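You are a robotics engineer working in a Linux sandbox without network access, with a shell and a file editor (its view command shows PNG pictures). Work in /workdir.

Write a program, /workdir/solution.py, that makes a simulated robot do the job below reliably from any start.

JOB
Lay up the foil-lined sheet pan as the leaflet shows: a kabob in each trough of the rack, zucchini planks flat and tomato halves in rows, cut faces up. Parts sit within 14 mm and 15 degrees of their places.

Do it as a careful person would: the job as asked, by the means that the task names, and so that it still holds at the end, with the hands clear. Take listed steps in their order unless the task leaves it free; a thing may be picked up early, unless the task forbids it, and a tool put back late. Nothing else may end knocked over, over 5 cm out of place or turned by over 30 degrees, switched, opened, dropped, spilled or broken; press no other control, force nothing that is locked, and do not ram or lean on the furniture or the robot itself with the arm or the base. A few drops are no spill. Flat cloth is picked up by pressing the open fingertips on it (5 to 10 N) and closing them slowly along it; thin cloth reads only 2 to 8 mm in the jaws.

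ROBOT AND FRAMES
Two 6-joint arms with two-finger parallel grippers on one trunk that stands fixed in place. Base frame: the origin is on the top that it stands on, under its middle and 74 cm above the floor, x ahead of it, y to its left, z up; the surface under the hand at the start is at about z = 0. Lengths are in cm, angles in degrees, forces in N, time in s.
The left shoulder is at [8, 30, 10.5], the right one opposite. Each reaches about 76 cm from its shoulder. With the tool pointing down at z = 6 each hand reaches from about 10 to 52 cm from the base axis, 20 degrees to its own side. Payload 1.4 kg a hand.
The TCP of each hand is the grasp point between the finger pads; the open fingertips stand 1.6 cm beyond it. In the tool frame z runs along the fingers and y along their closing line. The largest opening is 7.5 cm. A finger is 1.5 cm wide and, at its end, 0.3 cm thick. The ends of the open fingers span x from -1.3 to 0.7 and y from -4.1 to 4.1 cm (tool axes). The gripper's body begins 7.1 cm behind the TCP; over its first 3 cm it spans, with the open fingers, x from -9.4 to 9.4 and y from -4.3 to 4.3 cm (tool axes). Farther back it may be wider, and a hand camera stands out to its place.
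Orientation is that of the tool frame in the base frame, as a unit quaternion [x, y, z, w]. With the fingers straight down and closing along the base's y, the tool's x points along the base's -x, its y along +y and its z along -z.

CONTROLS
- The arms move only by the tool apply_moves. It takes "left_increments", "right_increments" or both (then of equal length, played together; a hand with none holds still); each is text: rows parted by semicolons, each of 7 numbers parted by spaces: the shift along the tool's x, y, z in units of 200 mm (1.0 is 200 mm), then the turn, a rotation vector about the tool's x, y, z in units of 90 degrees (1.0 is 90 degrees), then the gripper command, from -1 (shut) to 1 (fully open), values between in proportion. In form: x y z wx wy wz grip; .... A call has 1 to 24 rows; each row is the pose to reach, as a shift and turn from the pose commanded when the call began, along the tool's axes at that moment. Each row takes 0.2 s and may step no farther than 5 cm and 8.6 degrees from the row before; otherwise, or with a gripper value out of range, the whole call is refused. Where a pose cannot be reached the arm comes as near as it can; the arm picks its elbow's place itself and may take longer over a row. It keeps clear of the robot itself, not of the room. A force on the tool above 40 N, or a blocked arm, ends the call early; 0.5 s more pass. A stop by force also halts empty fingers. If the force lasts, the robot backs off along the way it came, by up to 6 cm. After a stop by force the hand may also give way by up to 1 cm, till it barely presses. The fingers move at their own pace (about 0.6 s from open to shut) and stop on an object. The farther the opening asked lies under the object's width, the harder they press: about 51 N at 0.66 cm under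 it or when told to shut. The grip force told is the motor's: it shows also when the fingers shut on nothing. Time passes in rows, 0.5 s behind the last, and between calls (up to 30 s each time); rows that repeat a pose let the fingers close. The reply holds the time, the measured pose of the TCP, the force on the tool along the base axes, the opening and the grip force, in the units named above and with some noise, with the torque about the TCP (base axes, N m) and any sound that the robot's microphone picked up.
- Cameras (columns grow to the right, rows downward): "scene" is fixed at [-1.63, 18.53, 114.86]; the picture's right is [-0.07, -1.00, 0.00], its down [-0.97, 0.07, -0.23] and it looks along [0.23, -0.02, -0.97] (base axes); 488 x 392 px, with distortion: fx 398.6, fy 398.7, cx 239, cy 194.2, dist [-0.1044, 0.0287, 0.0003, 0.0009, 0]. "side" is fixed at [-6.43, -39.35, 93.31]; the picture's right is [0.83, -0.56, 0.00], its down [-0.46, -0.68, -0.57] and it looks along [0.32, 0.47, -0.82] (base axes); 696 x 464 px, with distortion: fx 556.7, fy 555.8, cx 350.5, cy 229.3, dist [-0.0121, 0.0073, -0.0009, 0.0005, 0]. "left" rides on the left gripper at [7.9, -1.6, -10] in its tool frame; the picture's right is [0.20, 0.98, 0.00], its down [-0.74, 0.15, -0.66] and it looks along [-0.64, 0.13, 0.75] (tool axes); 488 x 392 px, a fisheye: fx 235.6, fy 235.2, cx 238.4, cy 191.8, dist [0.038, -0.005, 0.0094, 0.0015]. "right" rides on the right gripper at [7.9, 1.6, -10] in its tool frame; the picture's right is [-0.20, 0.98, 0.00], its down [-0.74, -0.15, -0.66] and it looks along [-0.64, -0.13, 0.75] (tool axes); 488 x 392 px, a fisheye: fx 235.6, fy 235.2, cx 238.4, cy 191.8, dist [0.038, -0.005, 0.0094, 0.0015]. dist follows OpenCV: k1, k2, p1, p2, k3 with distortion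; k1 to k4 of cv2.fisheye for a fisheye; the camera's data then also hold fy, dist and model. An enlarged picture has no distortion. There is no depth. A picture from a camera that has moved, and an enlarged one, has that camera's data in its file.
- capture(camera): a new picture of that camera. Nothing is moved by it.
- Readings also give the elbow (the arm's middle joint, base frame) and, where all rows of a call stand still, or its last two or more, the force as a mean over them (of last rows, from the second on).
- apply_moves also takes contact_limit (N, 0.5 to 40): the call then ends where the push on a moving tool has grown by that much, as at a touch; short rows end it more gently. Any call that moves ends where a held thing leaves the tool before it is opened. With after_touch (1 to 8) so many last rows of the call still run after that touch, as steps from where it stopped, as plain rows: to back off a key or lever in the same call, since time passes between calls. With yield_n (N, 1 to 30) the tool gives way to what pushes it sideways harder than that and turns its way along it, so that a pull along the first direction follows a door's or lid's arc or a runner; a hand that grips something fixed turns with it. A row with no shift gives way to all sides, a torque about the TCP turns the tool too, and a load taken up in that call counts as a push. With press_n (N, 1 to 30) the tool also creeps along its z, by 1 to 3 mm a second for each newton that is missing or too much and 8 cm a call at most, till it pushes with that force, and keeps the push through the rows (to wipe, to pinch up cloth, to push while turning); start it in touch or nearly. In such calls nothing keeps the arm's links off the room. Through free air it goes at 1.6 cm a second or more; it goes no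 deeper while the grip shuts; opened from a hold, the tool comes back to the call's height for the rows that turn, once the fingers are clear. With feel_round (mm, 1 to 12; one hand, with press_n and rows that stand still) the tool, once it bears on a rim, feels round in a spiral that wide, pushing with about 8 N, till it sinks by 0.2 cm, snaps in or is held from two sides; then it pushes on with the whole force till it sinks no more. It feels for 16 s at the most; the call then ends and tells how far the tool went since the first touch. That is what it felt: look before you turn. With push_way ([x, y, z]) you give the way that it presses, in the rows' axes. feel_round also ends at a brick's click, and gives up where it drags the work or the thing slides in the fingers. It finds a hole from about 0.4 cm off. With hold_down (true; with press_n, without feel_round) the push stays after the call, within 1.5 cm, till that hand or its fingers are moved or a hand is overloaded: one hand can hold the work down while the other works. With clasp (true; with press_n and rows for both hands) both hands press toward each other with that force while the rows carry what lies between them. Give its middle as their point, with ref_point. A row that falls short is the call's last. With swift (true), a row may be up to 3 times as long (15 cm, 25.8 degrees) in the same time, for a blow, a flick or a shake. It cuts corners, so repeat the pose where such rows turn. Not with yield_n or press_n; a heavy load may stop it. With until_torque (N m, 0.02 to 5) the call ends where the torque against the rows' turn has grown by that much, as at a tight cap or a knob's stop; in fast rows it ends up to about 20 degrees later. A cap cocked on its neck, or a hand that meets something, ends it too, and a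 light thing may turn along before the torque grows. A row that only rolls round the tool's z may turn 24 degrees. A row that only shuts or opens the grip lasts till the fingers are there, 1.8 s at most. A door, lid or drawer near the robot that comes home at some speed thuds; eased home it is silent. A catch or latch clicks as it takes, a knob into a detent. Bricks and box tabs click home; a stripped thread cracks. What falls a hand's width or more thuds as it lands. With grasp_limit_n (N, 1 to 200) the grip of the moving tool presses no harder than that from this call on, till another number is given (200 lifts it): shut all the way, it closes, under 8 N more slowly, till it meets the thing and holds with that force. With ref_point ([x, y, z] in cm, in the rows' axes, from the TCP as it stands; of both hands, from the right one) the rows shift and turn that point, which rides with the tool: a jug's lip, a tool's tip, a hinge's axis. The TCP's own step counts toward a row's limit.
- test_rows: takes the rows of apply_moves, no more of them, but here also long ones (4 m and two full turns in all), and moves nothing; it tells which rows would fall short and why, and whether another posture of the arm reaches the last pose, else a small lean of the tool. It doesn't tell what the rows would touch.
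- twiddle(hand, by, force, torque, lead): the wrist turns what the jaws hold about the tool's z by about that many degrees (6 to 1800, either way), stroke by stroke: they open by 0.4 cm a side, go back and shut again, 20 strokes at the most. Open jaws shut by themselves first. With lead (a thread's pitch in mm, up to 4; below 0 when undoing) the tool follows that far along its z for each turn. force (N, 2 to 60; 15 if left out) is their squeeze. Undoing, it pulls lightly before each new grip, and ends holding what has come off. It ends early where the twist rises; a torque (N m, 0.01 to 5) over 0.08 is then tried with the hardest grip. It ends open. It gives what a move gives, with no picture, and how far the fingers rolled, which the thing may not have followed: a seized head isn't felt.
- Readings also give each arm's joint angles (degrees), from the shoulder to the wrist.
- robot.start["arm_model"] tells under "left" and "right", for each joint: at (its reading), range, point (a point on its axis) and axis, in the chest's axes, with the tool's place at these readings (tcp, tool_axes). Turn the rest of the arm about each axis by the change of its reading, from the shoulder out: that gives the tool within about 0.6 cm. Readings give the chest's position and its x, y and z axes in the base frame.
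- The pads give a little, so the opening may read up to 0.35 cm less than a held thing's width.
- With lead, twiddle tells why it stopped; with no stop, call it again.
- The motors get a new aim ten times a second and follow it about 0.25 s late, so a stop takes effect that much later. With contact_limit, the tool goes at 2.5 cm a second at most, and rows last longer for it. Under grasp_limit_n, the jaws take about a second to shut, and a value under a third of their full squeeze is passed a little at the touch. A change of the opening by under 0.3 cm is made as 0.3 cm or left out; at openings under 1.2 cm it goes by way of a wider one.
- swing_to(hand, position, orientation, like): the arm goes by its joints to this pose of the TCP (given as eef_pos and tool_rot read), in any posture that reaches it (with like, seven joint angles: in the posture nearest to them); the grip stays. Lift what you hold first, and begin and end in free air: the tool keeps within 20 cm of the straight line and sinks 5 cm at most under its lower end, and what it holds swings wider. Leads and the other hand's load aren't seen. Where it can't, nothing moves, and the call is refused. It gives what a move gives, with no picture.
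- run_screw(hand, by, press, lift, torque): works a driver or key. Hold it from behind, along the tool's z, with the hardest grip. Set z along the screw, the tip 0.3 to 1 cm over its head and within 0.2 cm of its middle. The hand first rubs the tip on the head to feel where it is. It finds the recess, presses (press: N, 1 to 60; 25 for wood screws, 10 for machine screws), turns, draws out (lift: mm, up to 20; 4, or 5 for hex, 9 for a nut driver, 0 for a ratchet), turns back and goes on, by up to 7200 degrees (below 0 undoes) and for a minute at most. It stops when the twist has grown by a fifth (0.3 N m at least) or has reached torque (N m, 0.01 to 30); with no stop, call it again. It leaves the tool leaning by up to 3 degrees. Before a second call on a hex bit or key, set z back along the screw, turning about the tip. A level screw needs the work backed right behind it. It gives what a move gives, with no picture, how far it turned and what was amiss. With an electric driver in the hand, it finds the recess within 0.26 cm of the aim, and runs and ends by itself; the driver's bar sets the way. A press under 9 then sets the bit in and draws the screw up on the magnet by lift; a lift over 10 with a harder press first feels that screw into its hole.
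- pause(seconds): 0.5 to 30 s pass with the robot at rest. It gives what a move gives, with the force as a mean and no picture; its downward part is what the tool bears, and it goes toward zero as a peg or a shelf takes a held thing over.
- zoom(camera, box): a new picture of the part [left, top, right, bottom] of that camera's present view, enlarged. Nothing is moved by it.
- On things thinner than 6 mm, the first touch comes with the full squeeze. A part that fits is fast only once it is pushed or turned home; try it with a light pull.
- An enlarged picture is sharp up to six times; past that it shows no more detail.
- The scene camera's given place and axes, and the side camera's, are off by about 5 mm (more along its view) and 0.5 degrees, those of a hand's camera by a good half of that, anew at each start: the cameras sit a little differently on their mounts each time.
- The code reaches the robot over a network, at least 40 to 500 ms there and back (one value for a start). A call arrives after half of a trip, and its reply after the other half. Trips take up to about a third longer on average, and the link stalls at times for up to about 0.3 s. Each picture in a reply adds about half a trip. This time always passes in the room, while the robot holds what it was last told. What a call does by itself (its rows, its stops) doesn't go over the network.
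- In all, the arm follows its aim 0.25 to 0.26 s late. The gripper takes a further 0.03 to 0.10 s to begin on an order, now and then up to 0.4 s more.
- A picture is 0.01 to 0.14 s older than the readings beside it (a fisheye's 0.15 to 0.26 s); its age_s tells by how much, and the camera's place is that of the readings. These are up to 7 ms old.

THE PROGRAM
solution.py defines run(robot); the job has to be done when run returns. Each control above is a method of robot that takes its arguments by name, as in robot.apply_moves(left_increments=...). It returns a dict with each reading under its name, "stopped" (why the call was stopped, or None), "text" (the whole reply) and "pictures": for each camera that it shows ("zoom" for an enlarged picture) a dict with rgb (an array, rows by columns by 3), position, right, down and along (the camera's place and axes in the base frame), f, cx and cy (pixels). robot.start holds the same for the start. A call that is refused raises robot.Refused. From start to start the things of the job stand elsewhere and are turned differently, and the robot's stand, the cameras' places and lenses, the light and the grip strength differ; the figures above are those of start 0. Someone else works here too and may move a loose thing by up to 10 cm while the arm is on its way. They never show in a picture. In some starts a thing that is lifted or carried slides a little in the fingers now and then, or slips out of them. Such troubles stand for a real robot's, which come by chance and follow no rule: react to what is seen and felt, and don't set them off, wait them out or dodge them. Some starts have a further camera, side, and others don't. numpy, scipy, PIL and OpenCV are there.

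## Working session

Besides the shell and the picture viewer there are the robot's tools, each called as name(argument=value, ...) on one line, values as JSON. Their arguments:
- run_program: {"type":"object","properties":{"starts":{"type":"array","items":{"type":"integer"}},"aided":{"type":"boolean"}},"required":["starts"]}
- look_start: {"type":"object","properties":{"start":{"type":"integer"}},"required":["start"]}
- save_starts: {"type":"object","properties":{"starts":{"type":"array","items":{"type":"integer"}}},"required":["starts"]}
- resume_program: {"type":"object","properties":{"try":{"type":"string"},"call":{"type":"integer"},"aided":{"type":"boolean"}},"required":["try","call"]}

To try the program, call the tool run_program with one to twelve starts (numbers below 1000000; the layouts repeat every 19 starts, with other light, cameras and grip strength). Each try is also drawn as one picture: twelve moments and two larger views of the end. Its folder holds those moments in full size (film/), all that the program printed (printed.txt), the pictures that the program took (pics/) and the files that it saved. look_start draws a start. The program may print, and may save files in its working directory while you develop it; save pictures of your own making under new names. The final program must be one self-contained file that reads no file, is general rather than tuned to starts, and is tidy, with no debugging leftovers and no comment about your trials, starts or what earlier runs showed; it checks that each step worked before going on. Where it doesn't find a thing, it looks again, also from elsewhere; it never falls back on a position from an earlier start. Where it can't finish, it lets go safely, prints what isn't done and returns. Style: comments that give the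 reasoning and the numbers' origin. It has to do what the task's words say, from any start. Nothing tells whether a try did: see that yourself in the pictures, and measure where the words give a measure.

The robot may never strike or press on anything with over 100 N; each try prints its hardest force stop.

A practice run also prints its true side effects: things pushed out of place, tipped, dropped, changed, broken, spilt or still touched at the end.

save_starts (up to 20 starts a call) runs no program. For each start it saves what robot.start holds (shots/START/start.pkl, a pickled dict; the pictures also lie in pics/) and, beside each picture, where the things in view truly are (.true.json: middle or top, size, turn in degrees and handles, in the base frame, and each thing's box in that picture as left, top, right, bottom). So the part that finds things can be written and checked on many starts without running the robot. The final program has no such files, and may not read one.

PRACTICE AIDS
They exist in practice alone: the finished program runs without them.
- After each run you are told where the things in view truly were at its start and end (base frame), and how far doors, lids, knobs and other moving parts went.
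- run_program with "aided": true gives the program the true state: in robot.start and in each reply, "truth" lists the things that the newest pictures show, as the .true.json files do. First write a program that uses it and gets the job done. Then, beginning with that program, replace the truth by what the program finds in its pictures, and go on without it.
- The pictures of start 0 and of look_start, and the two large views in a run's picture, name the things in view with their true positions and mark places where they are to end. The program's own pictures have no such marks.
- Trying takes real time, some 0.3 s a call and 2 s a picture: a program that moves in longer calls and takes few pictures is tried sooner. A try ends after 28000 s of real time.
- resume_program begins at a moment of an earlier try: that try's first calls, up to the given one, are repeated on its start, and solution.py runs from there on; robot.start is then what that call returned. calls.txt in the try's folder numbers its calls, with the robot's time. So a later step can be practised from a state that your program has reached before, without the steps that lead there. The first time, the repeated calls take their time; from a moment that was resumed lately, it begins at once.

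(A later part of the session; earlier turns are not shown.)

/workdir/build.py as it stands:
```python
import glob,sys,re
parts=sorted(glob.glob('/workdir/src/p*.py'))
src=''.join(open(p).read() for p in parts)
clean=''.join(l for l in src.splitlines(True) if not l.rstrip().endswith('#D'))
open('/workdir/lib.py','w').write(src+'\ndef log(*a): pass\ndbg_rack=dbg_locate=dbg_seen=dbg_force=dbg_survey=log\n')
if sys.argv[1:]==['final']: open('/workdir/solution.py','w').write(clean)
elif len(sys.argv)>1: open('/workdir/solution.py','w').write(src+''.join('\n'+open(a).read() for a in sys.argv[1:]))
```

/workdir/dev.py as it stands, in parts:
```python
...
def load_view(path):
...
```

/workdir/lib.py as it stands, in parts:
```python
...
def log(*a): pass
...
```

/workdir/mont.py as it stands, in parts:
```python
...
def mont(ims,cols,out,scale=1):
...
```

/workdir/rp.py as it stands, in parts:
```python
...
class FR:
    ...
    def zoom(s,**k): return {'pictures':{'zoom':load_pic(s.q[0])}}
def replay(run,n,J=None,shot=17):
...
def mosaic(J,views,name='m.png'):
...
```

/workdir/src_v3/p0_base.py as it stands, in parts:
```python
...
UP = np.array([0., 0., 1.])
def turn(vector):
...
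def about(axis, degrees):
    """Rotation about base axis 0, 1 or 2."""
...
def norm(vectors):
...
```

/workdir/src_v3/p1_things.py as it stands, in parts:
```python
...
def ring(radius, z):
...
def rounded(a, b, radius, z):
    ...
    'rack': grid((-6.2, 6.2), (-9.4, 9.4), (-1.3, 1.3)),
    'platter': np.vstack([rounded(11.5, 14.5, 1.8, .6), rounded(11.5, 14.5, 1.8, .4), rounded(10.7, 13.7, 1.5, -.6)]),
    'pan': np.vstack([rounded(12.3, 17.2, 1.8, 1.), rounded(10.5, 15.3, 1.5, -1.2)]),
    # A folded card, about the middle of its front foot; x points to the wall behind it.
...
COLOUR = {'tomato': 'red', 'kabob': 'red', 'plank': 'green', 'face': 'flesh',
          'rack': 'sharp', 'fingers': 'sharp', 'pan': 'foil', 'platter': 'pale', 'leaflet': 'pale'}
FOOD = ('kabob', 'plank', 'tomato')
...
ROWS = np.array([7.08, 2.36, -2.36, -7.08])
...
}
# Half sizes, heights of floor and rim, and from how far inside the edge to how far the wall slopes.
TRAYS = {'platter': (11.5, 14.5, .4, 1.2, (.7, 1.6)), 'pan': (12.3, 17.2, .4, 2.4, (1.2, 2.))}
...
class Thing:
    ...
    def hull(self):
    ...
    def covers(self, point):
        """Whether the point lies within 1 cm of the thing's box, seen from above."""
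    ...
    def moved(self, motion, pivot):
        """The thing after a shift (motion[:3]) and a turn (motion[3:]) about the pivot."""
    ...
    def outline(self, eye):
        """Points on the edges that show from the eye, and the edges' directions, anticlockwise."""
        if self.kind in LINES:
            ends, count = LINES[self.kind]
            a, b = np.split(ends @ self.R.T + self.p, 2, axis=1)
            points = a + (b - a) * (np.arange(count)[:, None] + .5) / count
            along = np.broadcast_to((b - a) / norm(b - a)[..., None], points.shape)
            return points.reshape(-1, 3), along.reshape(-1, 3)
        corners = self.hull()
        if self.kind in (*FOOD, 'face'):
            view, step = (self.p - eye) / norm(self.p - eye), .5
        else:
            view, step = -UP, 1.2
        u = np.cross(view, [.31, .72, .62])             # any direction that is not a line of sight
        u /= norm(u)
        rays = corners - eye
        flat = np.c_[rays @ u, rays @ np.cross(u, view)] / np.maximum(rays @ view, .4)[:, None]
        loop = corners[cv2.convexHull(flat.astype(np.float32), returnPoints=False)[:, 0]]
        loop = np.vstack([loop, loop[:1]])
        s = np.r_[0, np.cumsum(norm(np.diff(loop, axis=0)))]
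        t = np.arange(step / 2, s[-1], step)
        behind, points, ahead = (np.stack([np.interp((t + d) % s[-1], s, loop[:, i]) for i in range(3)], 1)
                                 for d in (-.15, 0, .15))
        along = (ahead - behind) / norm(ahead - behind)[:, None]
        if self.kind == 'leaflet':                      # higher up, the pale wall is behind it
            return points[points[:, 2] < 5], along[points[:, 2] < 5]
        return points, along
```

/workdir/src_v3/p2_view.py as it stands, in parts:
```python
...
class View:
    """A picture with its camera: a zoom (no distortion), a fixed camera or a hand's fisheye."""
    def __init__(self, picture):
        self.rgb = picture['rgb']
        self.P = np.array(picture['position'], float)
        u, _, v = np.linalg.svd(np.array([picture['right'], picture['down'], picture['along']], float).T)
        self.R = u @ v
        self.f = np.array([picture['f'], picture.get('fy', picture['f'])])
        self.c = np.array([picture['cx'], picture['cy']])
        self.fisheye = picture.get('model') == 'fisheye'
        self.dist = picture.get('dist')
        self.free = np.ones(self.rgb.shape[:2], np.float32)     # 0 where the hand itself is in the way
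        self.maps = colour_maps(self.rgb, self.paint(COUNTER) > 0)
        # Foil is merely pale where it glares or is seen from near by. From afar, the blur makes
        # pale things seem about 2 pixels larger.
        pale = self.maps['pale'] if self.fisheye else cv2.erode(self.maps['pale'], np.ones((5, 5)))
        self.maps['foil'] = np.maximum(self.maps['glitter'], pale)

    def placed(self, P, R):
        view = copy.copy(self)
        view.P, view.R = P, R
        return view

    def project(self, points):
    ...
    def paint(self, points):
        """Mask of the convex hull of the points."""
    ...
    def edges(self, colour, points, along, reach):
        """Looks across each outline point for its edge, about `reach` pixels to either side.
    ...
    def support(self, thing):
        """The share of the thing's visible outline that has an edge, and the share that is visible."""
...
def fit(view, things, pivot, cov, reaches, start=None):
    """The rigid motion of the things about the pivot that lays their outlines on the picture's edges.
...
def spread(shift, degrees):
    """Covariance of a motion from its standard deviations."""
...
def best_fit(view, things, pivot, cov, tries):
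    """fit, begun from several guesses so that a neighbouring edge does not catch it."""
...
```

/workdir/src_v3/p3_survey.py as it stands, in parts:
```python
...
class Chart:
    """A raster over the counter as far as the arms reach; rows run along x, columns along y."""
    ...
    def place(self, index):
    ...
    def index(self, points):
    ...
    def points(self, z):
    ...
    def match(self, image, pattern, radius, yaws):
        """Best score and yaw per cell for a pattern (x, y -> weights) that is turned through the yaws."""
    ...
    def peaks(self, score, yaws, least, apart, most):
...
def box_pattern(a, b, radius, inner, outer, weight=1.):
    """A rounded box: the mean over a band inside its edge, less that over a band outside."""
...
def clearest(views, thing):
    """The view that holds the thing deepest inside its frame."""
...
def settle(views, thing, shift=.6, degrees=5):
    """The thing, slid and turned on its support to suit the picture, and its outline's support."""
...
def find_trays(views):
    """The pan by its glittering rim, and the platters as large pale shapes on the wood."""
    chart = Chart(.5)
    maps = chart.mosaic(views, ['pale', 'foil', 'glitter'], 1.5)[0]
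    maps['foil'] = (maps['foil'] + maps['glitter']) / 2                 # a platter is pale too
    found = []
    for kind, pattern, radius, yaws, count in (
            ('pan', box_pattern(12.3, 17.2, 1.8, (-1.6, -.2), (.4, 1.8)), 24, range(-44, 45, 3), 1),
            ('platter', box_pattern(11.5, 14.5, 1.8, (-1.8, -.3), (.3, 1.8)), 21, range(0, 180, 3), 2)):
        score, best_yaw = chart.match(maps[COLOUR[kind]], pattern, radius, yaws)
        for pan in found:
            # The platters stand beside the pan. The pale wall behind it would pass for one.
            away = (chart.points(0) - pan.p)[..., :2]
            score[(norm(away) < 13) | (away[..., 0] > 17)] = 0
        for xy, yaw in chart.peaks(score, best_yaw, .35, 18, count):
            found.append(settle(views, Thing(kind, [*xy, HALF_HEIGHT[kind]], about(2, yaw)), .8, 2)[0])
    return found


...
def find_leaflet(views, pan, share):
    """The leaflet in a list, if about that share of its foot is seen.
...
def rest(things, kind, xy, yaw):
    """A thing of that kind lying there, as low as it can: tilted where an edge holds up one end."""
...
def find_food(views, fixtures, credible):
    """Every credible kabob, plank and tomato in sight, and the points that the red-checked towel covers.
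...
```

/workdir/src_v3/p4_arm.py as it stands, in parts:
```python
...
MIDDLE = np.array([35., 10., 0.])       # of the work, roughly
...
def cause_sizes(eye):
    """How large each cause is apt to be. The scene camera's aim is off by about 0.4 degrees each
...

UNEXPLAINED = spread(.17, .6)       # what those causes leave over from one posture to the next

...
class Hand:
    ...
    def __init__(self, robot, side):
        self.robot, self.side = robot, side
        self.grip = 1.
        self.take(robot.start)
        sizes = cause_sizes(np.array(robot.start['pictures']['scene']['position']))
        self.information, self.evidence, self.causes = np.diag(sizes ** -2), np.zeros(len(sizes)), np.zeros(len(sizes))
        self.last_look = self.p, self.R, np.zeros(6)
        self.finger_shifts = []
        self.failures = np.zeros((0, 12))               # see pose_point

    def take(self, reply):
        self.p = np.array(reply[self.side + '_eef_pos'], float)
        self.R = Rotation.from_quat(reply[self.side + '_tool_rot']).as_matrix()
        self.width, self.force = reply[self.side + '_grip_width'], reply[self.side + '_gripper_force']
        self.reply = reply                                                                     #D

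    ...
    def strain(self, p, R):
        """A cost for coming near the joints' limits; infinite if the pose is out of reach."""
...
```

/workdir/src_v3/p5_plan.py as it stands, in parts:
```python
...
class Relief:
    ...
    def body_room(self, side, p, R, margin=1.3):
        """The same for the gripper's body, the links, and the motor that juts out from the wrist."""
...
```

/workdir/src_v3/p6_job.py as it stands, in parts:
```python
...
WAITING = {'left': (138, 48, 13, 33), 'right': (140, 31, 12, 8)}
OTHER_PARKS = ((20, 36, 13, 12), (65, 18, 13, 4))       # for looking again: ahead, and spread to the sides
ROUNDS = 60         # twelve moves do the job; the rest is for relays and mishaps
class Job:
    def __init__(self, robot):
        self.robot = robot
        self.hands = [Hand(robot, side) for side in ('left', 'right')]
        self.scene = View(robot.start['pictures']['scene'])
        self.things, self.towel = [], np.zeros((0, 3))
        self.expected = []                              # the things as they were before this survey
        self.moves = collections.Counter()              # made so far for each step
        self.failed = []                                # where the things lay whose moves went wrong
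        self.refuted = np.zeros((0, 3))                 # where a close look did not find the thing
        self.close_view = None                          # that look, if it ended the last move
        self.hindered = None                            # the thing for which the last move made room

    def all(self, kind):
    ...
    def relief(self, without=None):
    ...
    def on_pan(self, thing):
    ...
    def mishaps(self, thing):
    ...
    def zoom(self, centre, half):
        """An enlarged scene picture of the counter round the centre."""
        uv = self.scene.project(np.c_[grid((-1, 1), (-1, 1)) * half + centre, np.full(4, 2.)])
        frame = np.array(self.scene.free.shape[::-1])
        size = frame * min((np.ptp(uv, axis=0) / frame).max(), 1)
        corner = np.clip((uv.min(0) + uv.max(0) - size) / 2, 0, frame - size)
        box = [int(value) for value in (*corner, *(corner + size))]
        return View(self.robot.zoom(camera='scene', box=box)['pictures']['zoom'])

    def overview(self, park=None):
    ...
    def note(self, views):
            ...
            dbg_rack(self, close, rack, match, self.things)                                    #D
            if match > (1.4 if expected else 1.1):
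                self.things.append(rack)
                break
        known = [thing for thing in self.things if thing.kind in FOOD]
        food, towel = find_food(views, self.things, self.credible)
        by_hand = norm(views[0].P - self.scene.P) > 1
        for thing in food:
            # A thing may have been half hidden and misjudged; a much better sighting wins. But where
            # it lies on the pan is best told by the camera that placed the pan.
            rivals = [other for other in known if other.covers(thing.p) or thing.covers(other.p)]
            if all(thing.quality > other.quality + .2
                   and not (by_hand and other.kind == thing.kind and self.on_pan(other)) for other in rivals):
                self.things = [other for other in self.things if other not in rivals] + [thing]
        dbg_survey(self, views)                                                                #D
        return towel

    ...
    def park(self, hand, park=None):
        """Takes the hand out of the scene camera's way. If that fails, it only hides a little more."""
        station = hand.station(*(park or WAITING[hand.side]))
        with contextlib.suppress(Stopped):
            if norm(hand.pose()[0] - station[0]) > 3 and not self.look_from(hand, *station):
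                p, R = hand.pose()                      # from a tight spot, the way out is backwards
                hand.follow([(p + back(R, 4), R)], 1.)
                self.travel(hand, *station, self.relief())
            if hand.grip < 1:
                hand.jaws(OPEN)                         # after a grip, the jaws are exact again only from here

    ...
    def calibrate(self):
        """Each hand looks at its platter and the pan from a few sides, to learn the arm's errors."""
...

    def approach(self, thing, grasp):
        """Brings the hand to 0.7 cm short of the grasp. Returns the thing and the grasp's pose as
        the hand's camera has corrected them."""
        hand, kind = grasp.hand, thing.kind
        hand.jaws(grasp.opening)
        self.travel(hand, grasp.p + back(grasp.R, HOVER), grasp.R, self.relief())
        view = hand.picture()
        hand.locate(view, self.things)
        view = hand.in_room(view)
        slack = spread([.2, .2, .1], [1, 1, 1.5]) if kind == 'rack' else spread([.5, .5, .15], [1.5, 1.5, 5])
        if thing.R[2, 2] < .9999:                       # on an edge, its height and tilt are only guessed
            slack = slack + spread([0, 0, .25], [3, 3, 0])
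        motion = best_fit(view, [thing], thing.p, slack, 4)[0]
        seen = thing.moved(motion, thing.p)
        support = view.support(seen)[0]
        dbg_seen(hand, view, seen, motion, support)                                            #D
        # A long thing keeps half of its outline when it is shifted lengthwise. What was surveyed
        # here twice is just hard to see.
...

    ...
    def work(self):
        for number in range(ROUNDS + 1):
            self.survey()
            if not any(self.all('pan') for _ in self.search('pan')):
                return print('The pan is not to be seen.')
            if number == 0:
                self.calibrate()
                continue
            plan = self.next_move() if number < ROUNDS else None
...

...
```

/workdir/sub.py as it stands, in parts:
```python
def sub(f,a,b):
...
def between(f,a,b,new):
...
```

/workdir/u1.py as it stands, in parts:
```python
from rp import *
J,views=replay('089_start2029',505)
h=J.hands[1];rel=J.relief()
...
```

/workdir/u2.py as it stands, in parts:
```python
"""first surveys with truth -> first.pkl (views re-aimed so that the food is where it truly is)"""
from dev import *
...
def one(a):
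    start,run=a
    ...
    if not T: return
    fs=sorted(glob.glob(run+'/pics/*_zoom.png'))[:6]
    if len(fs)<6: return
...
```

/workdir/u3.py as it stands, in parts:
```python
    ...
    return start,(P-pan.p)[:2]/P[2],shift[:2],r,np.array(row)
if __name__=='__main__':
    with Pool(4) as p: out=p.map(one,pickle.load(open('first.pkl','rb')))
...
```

```bash
cd /workdir && python3 u2.py && cat > u4.py <<'E'
from dev import *
D={o[0]:o for o in pickle.load(open('first.pkl','rb'))}
ims=[]
for s in ('1442','2029','256','2022'):
    start,fs,x,T,shift,r=D[s];T=[Thing(*t) for t in T]
    V=[load_view(f) for f in fs];V=[v.placed(v.P+x[3:],turn(x[:3])@v.R) for v in V]
    pan=[t for t in T if t.kind=='pan'][0];v=clearest(V,pan)
    uv=v.project(pan.hull());lo=np.maximum(uv.min(0)-12,0).astype(int);hi=(uv.max(0)+12).astype(int);k=700/(hi-lo).max()
    for src in (v.rgb[...,::-1],np.dstack([v.maps['foil']*255]*3).astype(np.uint8)):
        im=cv2.resize(src[lo[1]:hi[1],lo[0]:hi[0]],None,fx=k,fy=k,interpolation=cv2.INTER_CUBIC)
        for u in v.project(pan.outline(v.P)[0]): cv2.circle(im,tuple(((u-lo+.5)*k).astype(int).tolist()),2,(255,0,255),-1)
        ims.append(im)
mont(ims,4,'m.png',.68)
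# edge offsets (cm, outward) by side
for kind in ('pan','platter'):
  rows=[]
  for s,(start,fs,x,T,shift,r) in D.items():
    T=[Thing(*t) for t in T];V=[load_view(f) for f in fs];V=[v.placed(v.P+x[3:],turn(x[:3])@v.R) for v in V]
    for t in [t for t in T if t.kind==kind]:
        v=clearest(V,t);P,A=t.outline(v.P);n,off,b,seen=v.edges(COLOUR[kind],P,A,3)
        out=np.cross(A,UP);out*=np.sign(((P-t.p)*out).sum(1))[:,None]
        px=((v.project(P+.01*out)-v.project(P))*n).sum(1)/.01
        for d in (t.R[:,0],-t.R[:,0],t.R[:,1],-t.R[:,1]):
            m=(out@d>.99)&seen&(b>.5)
            if m.sum()>8: rows.append((np.mean((v.P-P[m])@d)/v.P[2],np.median(off[m]/px[m]),np.median(off[m])))
  R=np.array(rows)
  for a,b in ((-2,-.8),(-.8,-.5),(-.5,-.25),(-.25,0),(0,.25),(.25,.5),(.5,.8),(.8,2)):
    m=(R[:,0]>a)&(R[:,0]<=b)
    if m.any(): print(kind,'facing',a,b,m.sum(),'cm',R[m,1].mean().round(2),R[m,1].std().round(2),'px',R[m,2].mean().round(2),R[m,2].std().round(2))
E
python3 u4.py
```

```text
45 45
pan facing -2 -0.8 5 cm -0.01 0.11 px -0.05 0.37
pan facing -0.8 -0.5 11 cm 0.06 0.13 px 0.42 0.7
pan facing -0.5 -0.25 48 cm -0.0 0.12 px -0.02 0.69
pan facing -0.25 0 37 cm -0.05 0.11 px -0.37 0.76
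pan facing 0 0.25 43 cm -0.08 0.14 px -0.46 0.73
pan facing 0.25 0.5 13 cm 0.05 0.11 px 0.2 0.56
pan facing 0.5 0.8 7 cm 0.28 0.14 px 1.15 0.53
platter facing -2 -0.8 15 cm 0.46 0.18 px 1.46 0.53
platter facing -0.8 -0.5 44 cm 0.42 0.08 px 2.35 0.44
platter facing -0.5 -0.25 78 cm 0.39 0.06 px 2.32 0.41
platter facing -0.25 0 57 cm 0.41 0.07 px 2.37 0.43
platter facing 0 0.25 54 cm 0.43 0.07 px 2.65 0.43
platter facing 0.25 0.5 44 cm 0.45 0.08 px 2.76 0.52
platter facing 0.5 0.8 11 cm 0.44 0.15 px 2.05 0.76
```

View /workdir/m.png

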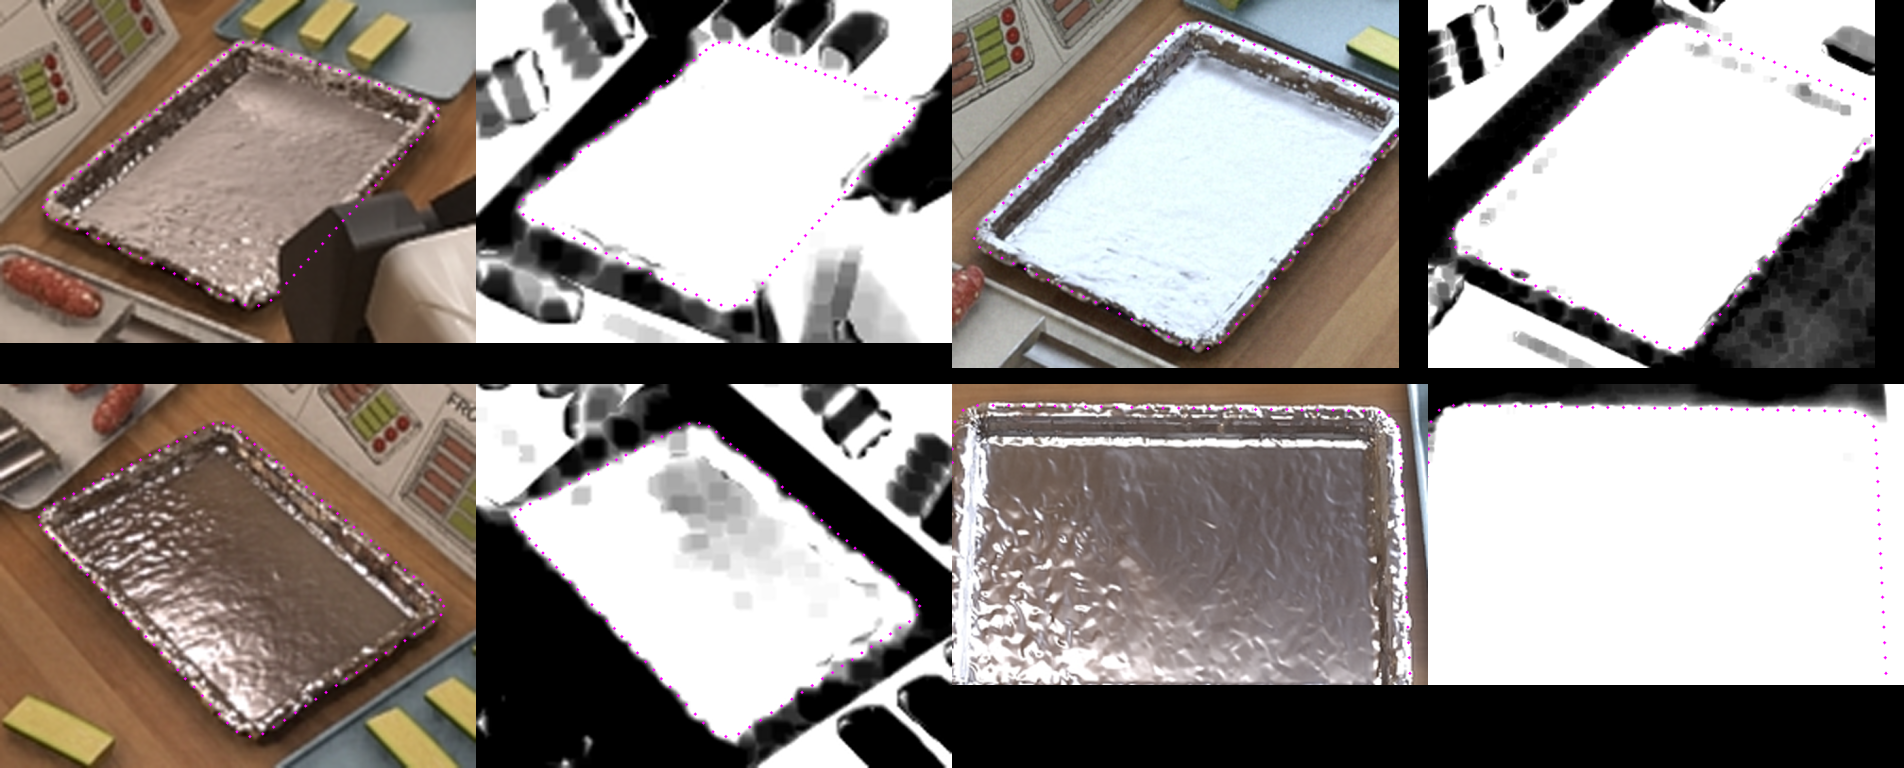

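```bash
cd /workdir && python3 - <<'E'
import json,glob
for s in (2019,2025,2029,3):
    d=json.load(open(f'shots/{s}/pics/000_scene.true.json'));d=d['things'] if isinstance(d,dict) else d
    for t in d:
        if 'platter' in t['name'] or 'pan' in t['name']: print(s,{k:v for k,v in t.items() if k in('name','size')})
E
cat > u5.py <<'E'
"""edge offsets of trays in hand pictures located by the food alone"""
from dev import *
D={o[0]:o for o in pickle.load(open('first.pkl','rb'))}
rows={'pan':[],'platter':[]};n=0;keep=[]
for s,(start,fs,x,T,shift,r) in list(D.items()):
    T=[Thing(*t) for t in T];d=os.path.dirname(fs[0])
    for f in sorted(glob.glob(d+'/0[1-4]?_left.png')+glob.glob(d+'/0[1-4]?_right.png'))[:8]:
        v=load_view(f);rr,cc=np.indices(v.free.shape);v.free[(np.hypot(rr-v.c[1],cc-v.c[0])>272)|((rr>140)&(np.abs(cc-240)<175)&(np.abs(cc-235)>50))|(rr>275)]=0
        food=[t for t in T if t.kind in FOOD and norm(t.p-v.P)<45 and v.support(t)[1]>.5]
        if len(food)<4: continue
        p=v.P+15*v.R[:,2];near=[t for t in T if t.kind!='leaflet' and norm(t.p-v.P)<45 and v.support(t)[1]>.08]
        m,_,sc=best_fit(v,near,p,spread(1,3),6)
        m,I,sc=fit(v,food,p,spread(1,3),(3,2,2,1.5),m)
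        if sc<35: continue
        n+=1;keep.append((f,v.free>0,[(t.kind,t.p,t.R) for t in near],m,p))
        for t in near:
            if t.kind not in rows: continue
            t=t.moved(m,p);P,A=t.outline(v.P);nn,off,b,seen=v.edges(COLOUR[t.kind],P,A,5)
            out=np.cross(A,UP);out*=np.sign(((P-t.p)*out).sum(1))[:,None]
            px=((v.project(P+.01*out)-v.project(P))*nn).sum(1)/.01
            for dd in (t.R[:,0],-t.R[:,0],t.R[:,1],-t.R[:,1]):
                k=(out@dd>.98)&seen&(b>.5)&(px>3)
                if k.sum()>8: rows[t.kind].append((np.mean((v.P-P[k])@dd)/(v.P[2]-1.5),np.median(off[k]/px[k]),np.median(off[k])))
print(n);pickle.dump(keep,open('handviews.pkl','wb'))
for kind,R in rows.items():
  R=np.array(R)
  for a,b in ((-2,-.8),(-.8,-.5),(-.5,-.25),(-.25,0),(0,.25),(.25,.5),(.5,.8),(.8,2)):
    m=(R[:,0]>a)&(R[:,0]<=b)
    if m.any(): print(kind,'facing',a,b,m.sum(),'cm',np.median(R[m,1]).round(2),R[m,1].std().round(2),'px',np.median(R[m,2]).round(2),R[m,2].std().round(2))
E
time python3 u5.py
```

```text
2019 {'name': 'foil-lined sheet pan', 'size': [23.1, 32.6, 2.4]}
2019 {'name': 'meat platter', 'size': [23.0, 29.0, 1.2]}
2019 {'name': 'vegetable platter', 'size': [23.0, 29.0, 1.2]}
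2025 {'name': 'foil-lined sheet pan', 'size': [23.1, 32.6, 2.4]}
2025 {'name': 'vegetable platter', 'size': [23.0, 29.0, 1.2]}
2025 {'name': 'meat platter', 'size': [23.0, 29.0, 1.2]}
2029 {'name': 'foil-lined sheet pan', 'size': [23.1, 32.6, 2.4]}
2029 {'name': 'meat platter', 'size': [23.0, 29.0, 1.2]}
2029 {'name': 'vegetable platter', 'size': [23.0, 29.0, 1.2]}
3 {'name': 'foil-lined sheet pan', 'size': [23.1, 32.6, 2.4]}
3 {'name': 'vegetable platter', 'size': [23.0, 29.0, 1.2]}
3 {'name': 'meat platter', 'size': [23.0, 29.0, 1.2]}
79
pan facing -2 -0.8 34 cm 0.19 0.45 px 0.85 2.3
pan facing -0.8 -0.5 8 cm -0.24 0.31 px -1.28 1.6
pan facing -0.5 -0.25 11 cm 0.11 0.19 px 0.57 1.77
pan facing -0.25 0 1 cm 0.26 0.0 px 2.78 0.0
pan facing 0 0.25 2 cm -0.36 0.05 px -4.52 0.79
pan facing 0.5 0.8 7 cm 0.45 0.13 px 4.34 1.31
pan facing 0.8 2 9 cm 0.39 0.24 px 1.91 1.47
platter facing -2 -0.8 86 cm 0.34 0.14 px 2.01 0.85
platter facing -0.8 -0.5 51 cm 0.32 0.12 px 3.17 1.16
platter facing -0.5 -0.25 14 cm 0.2 0.08 px 2.12 0.94
platter facing -0.25 0 14 cm 0.27 0.07 px 3.32 0.93
platter facing 0.25 0.5 4 cm 0.21 0.06 px 2.19 0.69
real	0m30.623s
user	0m29.309s
sys	0m0.640s
```

```bash
cd /workdir && cat sub.py && python3 u3.py | tail -6 && cat > e17.py <<'E'
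from sub import *
sub('p1',"""    'platter': np.vstack([rounded(11.5, 14.5, 1.8, .6), rounded(11.5, 14.5, 1.8, .4), rounded(10.7, 13.7, 1.5, -.6)]),
""","""    'platter': np.vstack([rounded(11.85, 14.85, 2, .5), rounded(10.7, 13.7, 1.5, -.6)]),
""")
sub('p1',"""        if self.kind == 'leaflet':                      # higher up""","""        if self.kind == 'pan':                          # on the near sides, the foil shows hanging below the rim
            points[:, 2] -= .45 * (((eye - points) * np.cross(along, UP)).sum(1) > 0)
        if self.kind == 'leaflet':                      # higher up""")
E
python3 e17.py; python3 build.py; python3 -c "
from dev import *
P=Thing('pan',[0,0,0],np.eye(3)).outline(np.array([-100,0,100.]))[0];print(P[P[:,0].argmin()],P[P[:,0].argmax()])"; python3 u3.py
```

```text
def sub(f,a,b):
    f='/workdir/src/'+[n for n in __import__('os').listdir('/workdir/src') if n.startswith(f)][0]
    s=open(f).read();assert s.count(a)==1,(f,a,s.count(a));open(f,'w').write(s.replace(a,b))
def between(f,a,b,new):
    f='/workdir/src/'+[n for n in __import__('os').listdir('/workdir/src') if n.startswith(f)][0]
    s=open(f).read();assert s.count(a)==1,(f,a,s.count(a));i=s.index(a);j=s.index(b,i) if b else len(s);open(f,'w').write(s[:i]+new+s[j:])
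oblique 7 mean [-0.07  0.1  -0.2  -0.06  0.06 -0.12 -0.19 -0.42  0.25] 
   rms [0.11 0.23 0.36 0.35 0.27 0.63 0.42 0.44 0.33] 
   max [0.22 0.39 0.55 0.54 0.39 1.37 0.53 0.64 0.71] shifts [0.62 0.87 1.57 3.75]
steep 38 mean [ 0.05 -0.04  0.1   0.09  0.27 -0.05 -0.21 -0.32  0.11] 
   rms [0.08 0.13 0.31 0.36 0.32 0.38 0.41 0.43 0.23] 
   max [0.26 0.56 0.67 0.5  0.43 1.53 0.51 0.52 0.52] shifts [0.5  0.91 1.44 2.39]
[-12.27  15.52   0.55] [ 12.3  -14.53   1.  ]
 1442 tan [-0.63  1.08] shift [ 1.36 -1.56] r0.05 pan [-0.07  0.06 -0.28] pl [ 0.12 -0.04] [-0.15 -0.48]
  243 tan [-0.75  0.87] shift [-0.85 -0.65] r0.04 pan [ 0.13 -0.05 -0.32] pl [ 0.01 -0.01] [-0.02 -0.27]
 2010 tan [-0.78 -0.78] shift [ 0.41 -0.34] r0.02 pan [ 0.02 -0.18 -0.32] pl [-0.08  0.02] [-0.14 -0.01]
 2029 tan [-0.59  0.83] shift [ 1.06 -3.6 ] r0.03 pan [ 0.08  0.01 -0.31] pl [-0.13  0.02] [ 0.04 -0.18]
  256 tan [-0.58 -0.69] shift [ 0.16 -0.85] r0.02 pan [-0.1   0.12  0.18] pl [-0.01  0.01] [-0.11  0.05]
 1176 tan [-0.55 -0.57] shift [-0.18 -0.5 ] r0.02 pan [ 0.1   0.03 -0.62] pl [ 0.04 -0.04] [0.   0.09]
 2038 tan [-0.76  0.04] shift [-0.02  0.7 ] r0.02 pan [0.03 0.02 0.34] pl [ 0.05 -0.04] [-0.08 -0.03]
 2017 tan [-0.46  0.16] shift [0.25 0.39] r0.02 pan [ 0.09  0.01 -0.03] pl [ 0.08 -0.07] [-0.04  0.01]
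 2021 tan [-0.45  0.18] shift [-0.82 -0.12] r0.03 pan [ 0.22 -0.06 -0.01] pl [0.13 0.01] [-0.06  0.04]
 2030 tan [-0.43  0.15] shift [ 2.26 -0.07] r0.03 pan [ 0.08 -0.11  0.47] pl [-0.06 -0.04] [-0.06 -0.13]
 2020 tan [-0.28  0.36] shift [-0.07 -0.27] r0.02 pan [ 0.07 -0.06  0.41] pl [-0.   -0.04] [-0.   -0.03]
 2022 tan [-0.46  0.04] shift [-1.46  0.98] r0.02 pan [ 0.26 -0.45  0.49] pl [ 0.05 -0.04] [ 0.12 -0.1 ]
 2004 tan [-0.3   0.31] shift [ 0.9  -2.21] r0.02 pan [ 0.11 -0.    0.07] pl [ 0.04 -0.04] [-0.03  0.06]
 2036 tan [-0.4   0.16] shift [-0.12 -0.19] r0.03 pan [ 0.07 -0.17  0.17] pl [ 0.   -0.05] [-0.06 -0.15]
 2000 tan [-0.3  0.3] shift [-0.14 -0.15] r0.03 pan [ 0.04 -0.04  0.19] pl [ 0.08 -0.1 ] [-0.02 -0.08]
 2003 tan [-0.42 -0.02] shift [ 0.14 -0.26] r0.02 pan [ 0.06 -0.07  0.28] pl [ 0.02 -0.01] [ 0.1  -0.09]
oblique 7 mean [ 0.03  0.   -0.19  0.   -0.01  0.16 -0.06 -0.12  0.19] 
   rms [0.08 0.09 0.36 0.08 0.03 0.46 0.09 0.22 0.28] 
   max [0.13 0.18 0.62 0.13 0.04 0.75 0.15 0.48 0.49] shifts [0.62 0.87 1.57 3.75]
steep 38 mean [ 0.08 -0.05  0.11  0.03 -0.02 -0.03 -0.01 -0.04  0.17] 
   rms [0.11 0.13 0.31 0.06 0.05 0.24 0.05 0.08 0.24] 
   max [0.26 0.56 0.67 0.15 0.12 0.49 0.12 0.17 0.51] shifts [0.5  0.91 1.44 2.39]
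```

```bash
cd /workdir; cat > u6.py <<'E'
from dev import *
from multiprocessing import Pool
cv2.setNumThreads(1)
def one(o):
    start,fs,x,T,shift,r=o;T=[Thing(*t) for t in T]
    pan=[t for t in T if t.kind=='pan'][0];out=[]
    last=sorted(glob.glob(os.path.dirname(fs[0])+'/*_zoom.png'),key=lambda f:int(os.path.basename(f).split('_')[0]))[-7:-1]
    for files in (fs,last):
        V=[load_view(f) for f in files];V=[v.placed(v.P+x[3:],turn(x[:3])@v.R) for v in V];row=[]
        F=[v.maps['foil'] for v in V];rough=find_trays(V)[0]
        ch=Chart(.5);rough=Thing('pan',np.r_[ch.place(ch.index(rough.p)),1.2],about(2,round((rough.yaw+44)/3)*3-44))
        for w in (0,.25,.4,.5,.7,1):
            for v,f in zip(V,F): v.maps['foil']=(1-w)*f+w*v.maps['glitter']
            f=settle(V,rough,.8,2)[0];row.append(np.r_[(f.p-pan.p)[:2],f.yaw-pan.yaw])
        out.append(row)
    return out
if __name__=='__main__':
    D=pickle.load(open('first.pkl','rb'))
    with Pool(2) as p: E=np.array(p.map(one,D))
    for k in (0,1):
        e=E[:,k];e=e[np.abs(e[:,0,:2]).max(1)<1];print(len(e))
        print(np.c_[e.mean(0),np.sqrt((e**2).mean(0)),np.abs(e).max(0)])
E
python3 u6.py
```

```text
45
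[[ 0.07 -0.05  0.07  0.1   0.14  0.32  0.25  0.73  0.67]
 [ 0.06 -0.03  0.07  0.1   0.1   0.33  0.23  0.43  0.69]
 [ 0.06 -0.02  0.07  0.1   0.07  0.33  0.24  0.21  0.7 ]
 [ 0.06 -0.02  0.07  0.1   0.07  0.33  0.23  0.22  0.71]
 [ 0.06 -0.02  0.07  0.09  0.08  0.33  0.22  0.23  0.72]
 [ 0.05 -0.02  0.07  0.1   0.08  0.34  0.31  0.25  0.75]]
45
[[ 0.08 -0.05  0.05  0.11  0.1   0.33  0.26  0.45  0.69]
 [ 0.08 -0.05  0.05  0.1   0.09  0.34  0.23  0.42  0.69]
 [ 0.08 -0.04  0.05  0.1   0.07  0.34  0.24  0.19  0.67]
 [ 0.07 -0.04  0.05  0.1   0.07  0.34  0.24  0.19  0.67]
 [ 0.07 -0.04  0.06  0.1   0.07  0.34  0.23  0.2   0.66]
 [ 0.05 -0.03  0.05  0.1   0.09  0.34  0.26  0.26  0.68]]
```

```bash
cd /workdir && cat > e18.py <<'E'
from sub import *
between('p2',"        # Foil is merely pale where it glares","\n    def placed",'''        # Foil is merely pale where it glares or is seen from near by. From afar, the blur makes
        # pale things seem about 2 pixels larger, and only the glitter parts the pan from a platter.
        pale, glittering = self.maps['pale'], self.maps['glitter']
        self.maps['foil'] = (np.maximum(glittering, pale) if self.fisheye else
                             (np.maximum(glittering, cv2.erode(pale, np.ones((5, 5)))) + glittering) / 2)
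''')
sub('p3',"""    maps = chart.mosaic(views, ['pale', 'foil', 'glitter'], 1.5)[0]
    maps['foil'] = (maps['foil'] + maps['glitter']) / 2                 # a platter is pale too
""","""    maps = chart.mosaic(views, ['pale', 'foil'], 1.5)[0]
""")
sub('p1',"# Half sizes, heights of floor and rim, and from how far inside the edge to how far the wall slopes.",
"# Half sizes (less a platter's rounded lip), heights of floor and rim, and from how far inside the\n# edge to how far the wall slopes.")
between('p4',"        sizes = cause_sizes(np.array(robot.start","    def take(self, reply)",'''        self.forget()
        self.finger_shifts = []
        self.failures = np.zeros((0, 12))               # see pose_point

    def forget(self):
        """Begins to learn the arm's errors afresh."""
        sizes = cause_sizes(np.array(self.robot.start['pictures']['scene']['position']))
        self.information, self.evidence, self.causes = np.diag(sizes ** -2), np.zeros(len(sizes)), np.zeros(len(sizes))
        self.last_look = self.p, self.R, np.zeros(6)

''')
sub('p4',"UNEXPLAINED = spread(.17, .6)","FRAME_SHIFT = slice(13, 15)         # the causes that are that shift\nUNEXPLAINED = spread(.17, .6)")
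sub('p6',"""        self.things, self.towel = [], np.zeros((0, 3))
""","""        self.aim = np.eye(3)                            # the turn that corrects the scene camera's given axes
        self.things, self.towel = [], np.zeros((0, 3))
""")
sub('p6',"""        return View(self.robot.zoom(camera='scene', box=box)['pictures']['zoom'])
""","""        view = View(self.robot.zoom(camera='scene', box=box)['pictures']['zoom'])
        return view.placed(view.P, self.aim @ view.R)
""")
sub('p6',"""    def approach(self, thing, grasp):
""",'''    def correct_aim(self):
        """Turns the scene camera's axes if the hands find the counter far off. Tells whether it did.

        A small error of aim just shifts the counter, which the hands learn. A large one also
        stretches it: by 2 % for 3 cm, when seen at 45 degrees.
        """
        shift = np.r_[np.mean([hand.causes[FRAME_SHIFT] for hand in self.hands], 0), 0]
        log('FRAME', [hand.causes[FRAME_SHIFT] for hand in self.hands])                        #D
        if norm(shift) < 1.2:                           # twice what the arms' own errors leave in doubt
            return False
        rays = np.array([MIDDLE + shift, MIDDLE]) - self.scene.P
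        correction = turn(np.cross(*rays) / norm(rays).prod())
        self.aim, self.scene = correction @ self.aim, self.scene.placed(self.scene.P, correction @ self.scene.R)
        self.things = [Thing(thing.kind, thing.p - shift, thing.R) for thing in self.all('leaflet')]
        for hand in self.hands:
            hand.forget()
        return True

    def approach(self, thing, grasp):
''')
sub('p6',"""        for number in range(ROUNDS + 1):
""","""        calibrated = False
        for number in range(ROUNDS + 1):
""")
sub('p6',"""            if number == 0:
                self.calibrate()
""","""            if not calibrated:
                self.calibrate()
                calibrated = number == 2 or not self.correct_aim()
""")
sub('p6',"""        station = hand.station(*(park or WAITING[hand.side]))
""","""        station = hand.station(*(park or WAITING[hand.side]))
        if hand.strain(*station) == np.inf:             # no way would lead out of it again
            station = hand.station(*SPARE_PARK)
""")
sub('p6',"OTHER_PARKS = ((20","SPARE_PARK = (128, 25, 12, 8)                           # if the arm's errors put those past the first joint's range\nOTHER_PARKS = ((20")
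between('p6',"            # A thing may have been half hidden and misjudged","                self.things = [other for other in self.things if other not in rivals]",'''            # A thing may have been half hidden and misjudged; a much better sighting wins. But where it
            # lies on the pan is best told by the camera that placed the pan, unless that led to a mishap.
            rivals = [other for other in known if other.covers(thing.p) or thing.covers(other.p)]
            laid = any(other.kind == thing.kind and self.on_pan(other) and not self.mishaps(other) for other in rivals)
            if all(thing.quality > other.quality + .2 for other in rivals) and not (by_hand and laid):
''')
E
python3 e18.py; python3 build.py; python3 u3.py | tail -6; cat > u7.py <<'E'
from rp import *
D={o[0]:o for o in pickle.load(open('first.pkl','rb'))};x=D['2029'][2]
J,views=replay('089_start2029',281)
for h in J.hands:
    st=h.station(*SPARE_PARK);print(h.side,h.strain(*st),[J.relief().body_room(h.side,st[0]-[0,d,0],st[1]).min().round(1) for d in (0,1,2)])
d='runs/089_start2029/pics/'
for n in (338,436,505):
    fs=[f for f in sorted(glob.glob(d+'*_zoom.png')) if int(os.path.basename(f)[:3])>=n][:6]
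    V=[load_view(f) for f in fs];V=[v.placed(v.P+x[3:],turn(x[:3])@v.R) for v in V]
    fx=find_trays(V);fx+=find_leaflet(V,fx[0],.8)+[rest(fx,'rack',(38,6.5),92)]
    food,_=find_food(V,fx,lambda t:t.quality>.1)
    print([(t.p,round(t.yaw),round(t.quality,2),round(np.degrees(np.arccos(t.R[2,2])))) for t in food if t.kind=='plank'])
for y in np.arange(-4.4,-3.2,.2):
    t=rest(fx,'plank',(45.9,y),91);s,sup=settle(V,Thing('face',t.p,t.R));print(round(y,1),t.p[2].round(2),t.R[:,2],s.p,round(s.yaw),sup.round(2))
E
python3 u7.py
```

```text
oblique 7 mean [ 0.02  0.01 -0.18  0.   -0.01  0.16 -0.06 -0.12  0.19] 
   rms [0.08 0.07 0.35 0.08 0.03 0.46 0.09 0.22 0.28] 
   max [0.11 0.12 0.62 0.13 0.04 0.75 0.15 0.48 0.49] shifts [0.62 0.87 1.57 3.75]
steep 38 mean [ 0.07 -0.03  0.11  0.03 -0.02 -0.03 -0.01 -0.04  0.17] 
   rms [0.1  0.07 0.33 0.06 0.05 0.24 0.05 0.08 0.24] 
   max [0.24 0.22 0.71 0.15 0.12 0.49 0.12 0.17 0.51] shifts [0.5  0.91 1.44 2.39]
281 kab(46.2 3.2 91 q0.80) kab(31.6 3.2 90 q0.79) kab(36.5 3.3 89 q0.75) kab(41.4 3.4 90 q0.73) lea(58.1 -6.6 0 q1.00) pan(38.9 -4.9 0 q1.00) pla(32.1 -29.0 -3 q0.91) pla(9.3 -15.4 33 q0.87) pla(63.0 -36.6 76 q0.87) pla(50.8 -33.0 86 q0.82) pla(39.6 26.0 91 q1.00) pla(37.1 -35.0 0 q1.00) rac(39.0 3.4 91 q1.00) tom(41.1 -41.8 0 q0.91) tom(31.8 -43.5 0 q0.85) tom(52.5 -46.8 0 q0.59) towel 2681
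left 0.0 [np.float64(18.4), np.float64(18.4), np.float64(18.4)]
right 0.0 [np.float64(-71.7), np.float64(-79.2), np.float64(-79.2)]
[(array([ 31.04, -25.18,   1.3 ]), -2, np.float64(0.92), 0), (array([ 61.54, -32.12,   0.9 ]), 76, np.float64(0.91), 0), (array([  8.6, -12.2,   0.9]), 35, np.float64(0.89), 0), (array([45.97, -4.43,  1.48]), 75, np.float64(0.33), 5)]
[(array([ 61.54, -32.12,   0.9 ]), 76, np.float64(0.91), 0), (array([35.86, -4.56,  1.3 ]), 93, np.float64(0.9), 0), (array([40.55, -4.34,  1.3 ]), 92, np.float64(0.88), 0), (array([45.99, -4.45,  1.46]), 75, np.float64(0.33), 9)]
[(array([ 61.54, -32.11,   0.9 ]), 76, np.float64(0.91), 0), (array([35.86, -4.55,  1.3 ]), 93, np.float64(0.89), 0), (array([40.55, -4.34,  1.3 ]), 92, np.float64(0.88), 0), (array([46.  , -4.43,  1.51]), 75, np.float64(0.32), 7)]
-4.4 1.3 [0. 0. 1.] [46.55 -3.79  1.3 ] 84 0.52
-4.2 1.3 [0. 0. 1.] [46.55 -3.75  1.3 ] 84 0.52
-4.0 1.3 [0. 0. 1.] [46.55 -3.73  1.3 ] 85 0.52
-3.8 2.61 [ 0.01 -0.3   0.96] [45.59 -3.66  2.61] 92 0.89
-3.6 2.61 [ 0.01 -0.3   0.96] [45.59 -3.65  2.61] 92 0.89
-3.4 2.68 [ 0.06 -0.29  0.95] [45.49 -3.56  2.68] 91 0.83
-3.2 2.68 [ 0.01 -0.31  0.95] [45.55 -3.56  2.68] 92 0.89
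```

```bash
cd /workdir && cat > e19.py <<'E'
from sub import *
between('p3',"    candidates = []\n    for kind, shape, pattern","    food, taken = [], np.zeros",'''
    def sighting(shape, guess):
        fitted, support = settle(views, Thing(shape, guess.p, guess.R))
        on_chart = eye + (fitted.p - eye) * (eye[2] - 2) / (eye[2] - fitted.hull()[:, 2].mean())
        area = chart.paint(on_chart + (fitted.hull() - fitted.p) * .85)
        thing = rest(fixtures, guess.kind, fitted.p[:2], fitted.yaw)
        thing.quality = support * maps[COLOUR[shape]][area].sum() / max(seen[area].sum(), .4 * area.sum(), 1)
        return thing

    candidates = []
    for kind, shape, pattern, yaws in (
            ('tomato', 'tomato', box_pattern(2.4, 2.4, 2.4, (-9, -.4), (.5, 1.1), .7), [0]),
            ('kabob', 'kabob', box_pattern(5.2, 1.55, 1.55, (-9, -.3), (.4, 1.), .7), range(0, 180, 10)),
            ('plank', 'face', box_pattern(4.5, 1.75, .3, (-9, -.3), (.3, .9), .7), range(0, 180, 10))):
        guesses = list(chart.peaks(*chart.match(maps[COLOUR[shape]], pattern, 7, yaws), .3, 3.2, 14))
        # Seen at a slant, a kabob on the rack runs together with its mirror image; so each trough is tried too.
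        guesses += [((rack.p + y * rack.R[:, 1])[:2], rack.yaw) for rack in fixtures for y in ROWS
                    if (kind, rack.kind) == ('kabob', 'rack')]
        for xy, yaw in guesses:
            if norm(xy - eye[:2]) > 2 * eye[2]:         # seen too flatly to be trusted
                continue
            thing = sighting(shape, rest(fixtures, kind, xy, yaw))
            candidates.append(thing)
            if .15 < thing.quality < .55:               # it may lie with one end up on an edge near by
                beside = [rest(fixtures, kind, (thing.p + step)[:2], thing.yaw) for step in ring(1, 0)[::3]]
                candidates += [sighting(shape, guess) for guess in beside if guess.p[2] > thing.p[2] + .6]
''')
E
python3 e19.py; python3 build.py; python3 u7.py | sed -n 4,6p; cat > u8.py <<'E'
from rp import *
J,views=replay('089_start2029',505);h=J.hands[1];rel=J.relief()
for az in (134,130,126,120):
    for r in (28,26,24,22,20):
        st=h.station(az,r,12,8);print(az,r,round(h.strain(*st),2),[float(rel.body_room(h.side,st[0]-[0,d,0],st[1]).min().round(1)) for d in (0,1,2)])
E
python3 u8.py | tail -20
```

```text
[(array([ 31.04, -25.18,   1.3 ]), -2, np.float64(0.92), 0), (array([ 61.54, -32.12,   0.9 ]), 76, np.float64(0.91), 0), (array([  8.6, -12.2,   0.9]), 35, np.float64(0.89), 0), (array([45.46, -3.74,  2.6 ]), 81, np.float64(0.5), 17)]
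[(array([ 61.54, -32.12,   0.9 ]), 76, np.float64(0.91), 0), (array([35.86, -4.56,  1.3 ]), 93, np.float64(0.9), 0), (array([40.55, -4.34,  1.3 ]), 92, np.float64(0.88), 0), (array([45.48, -3.75,  2.6 ]), 81, np.float64(0.49), 17)]
[(array([ 61.54, -32.11,   0.9 ]), 76, np.float64(0.91), 0), (array([35.86, -4.55,  1.3 ]), 93, np.float64(0.89), 0), (array([40.55, -4.34,  1.3 ]), 92, np.float64(0.88), 0), (array([45.8, -4.8,  1.3]), 83, np.float64(0.53), 0)]
134 28 0.0 [-71.7, -79.2, -79.2]
134 26 0.0 [18.4, 18.4, -79.2]
134 24 0.0 [18.4, 18.4, 18.4]
134 22 0.0 [15.9, 18.4, 18.4]
134 20 0.0 [15.9, 15.9, 15.9]
130 28 0.0 [-79.2, -79.5, -79.5]
130 26 0.0 [-71.7, -79.2, -79.2]
130 24 0.0 [18.4, -71.7, -71.7]
130 22 0.0 [15.9, 18.4, 18.4]
130 20 0.0 [15.9, 15.9, 15.9]
126 28 0.0 [-79.5, -79.5, -79.9]
126 26 0.0 [-79.2, -79.2, -79.5]
126 24 0.0 [-71.7, -79.2, -79.2]
126 22 0.0 [15.9, 18.4, -71.7]
126 20 0.0 [15.9, 15.9, 15.9]
120 28 0.0 [-79.5, -79.9, -79.9]
120 26 0.0 [-79.5, -79.5, -79.5]
120 24 0.0 [-79.2, -79.2, -79.5]
120 22 0.0 [-71.7, -71.7, -79.2]
120 20 0.0 [15.9, 15.9, -71.7]
```

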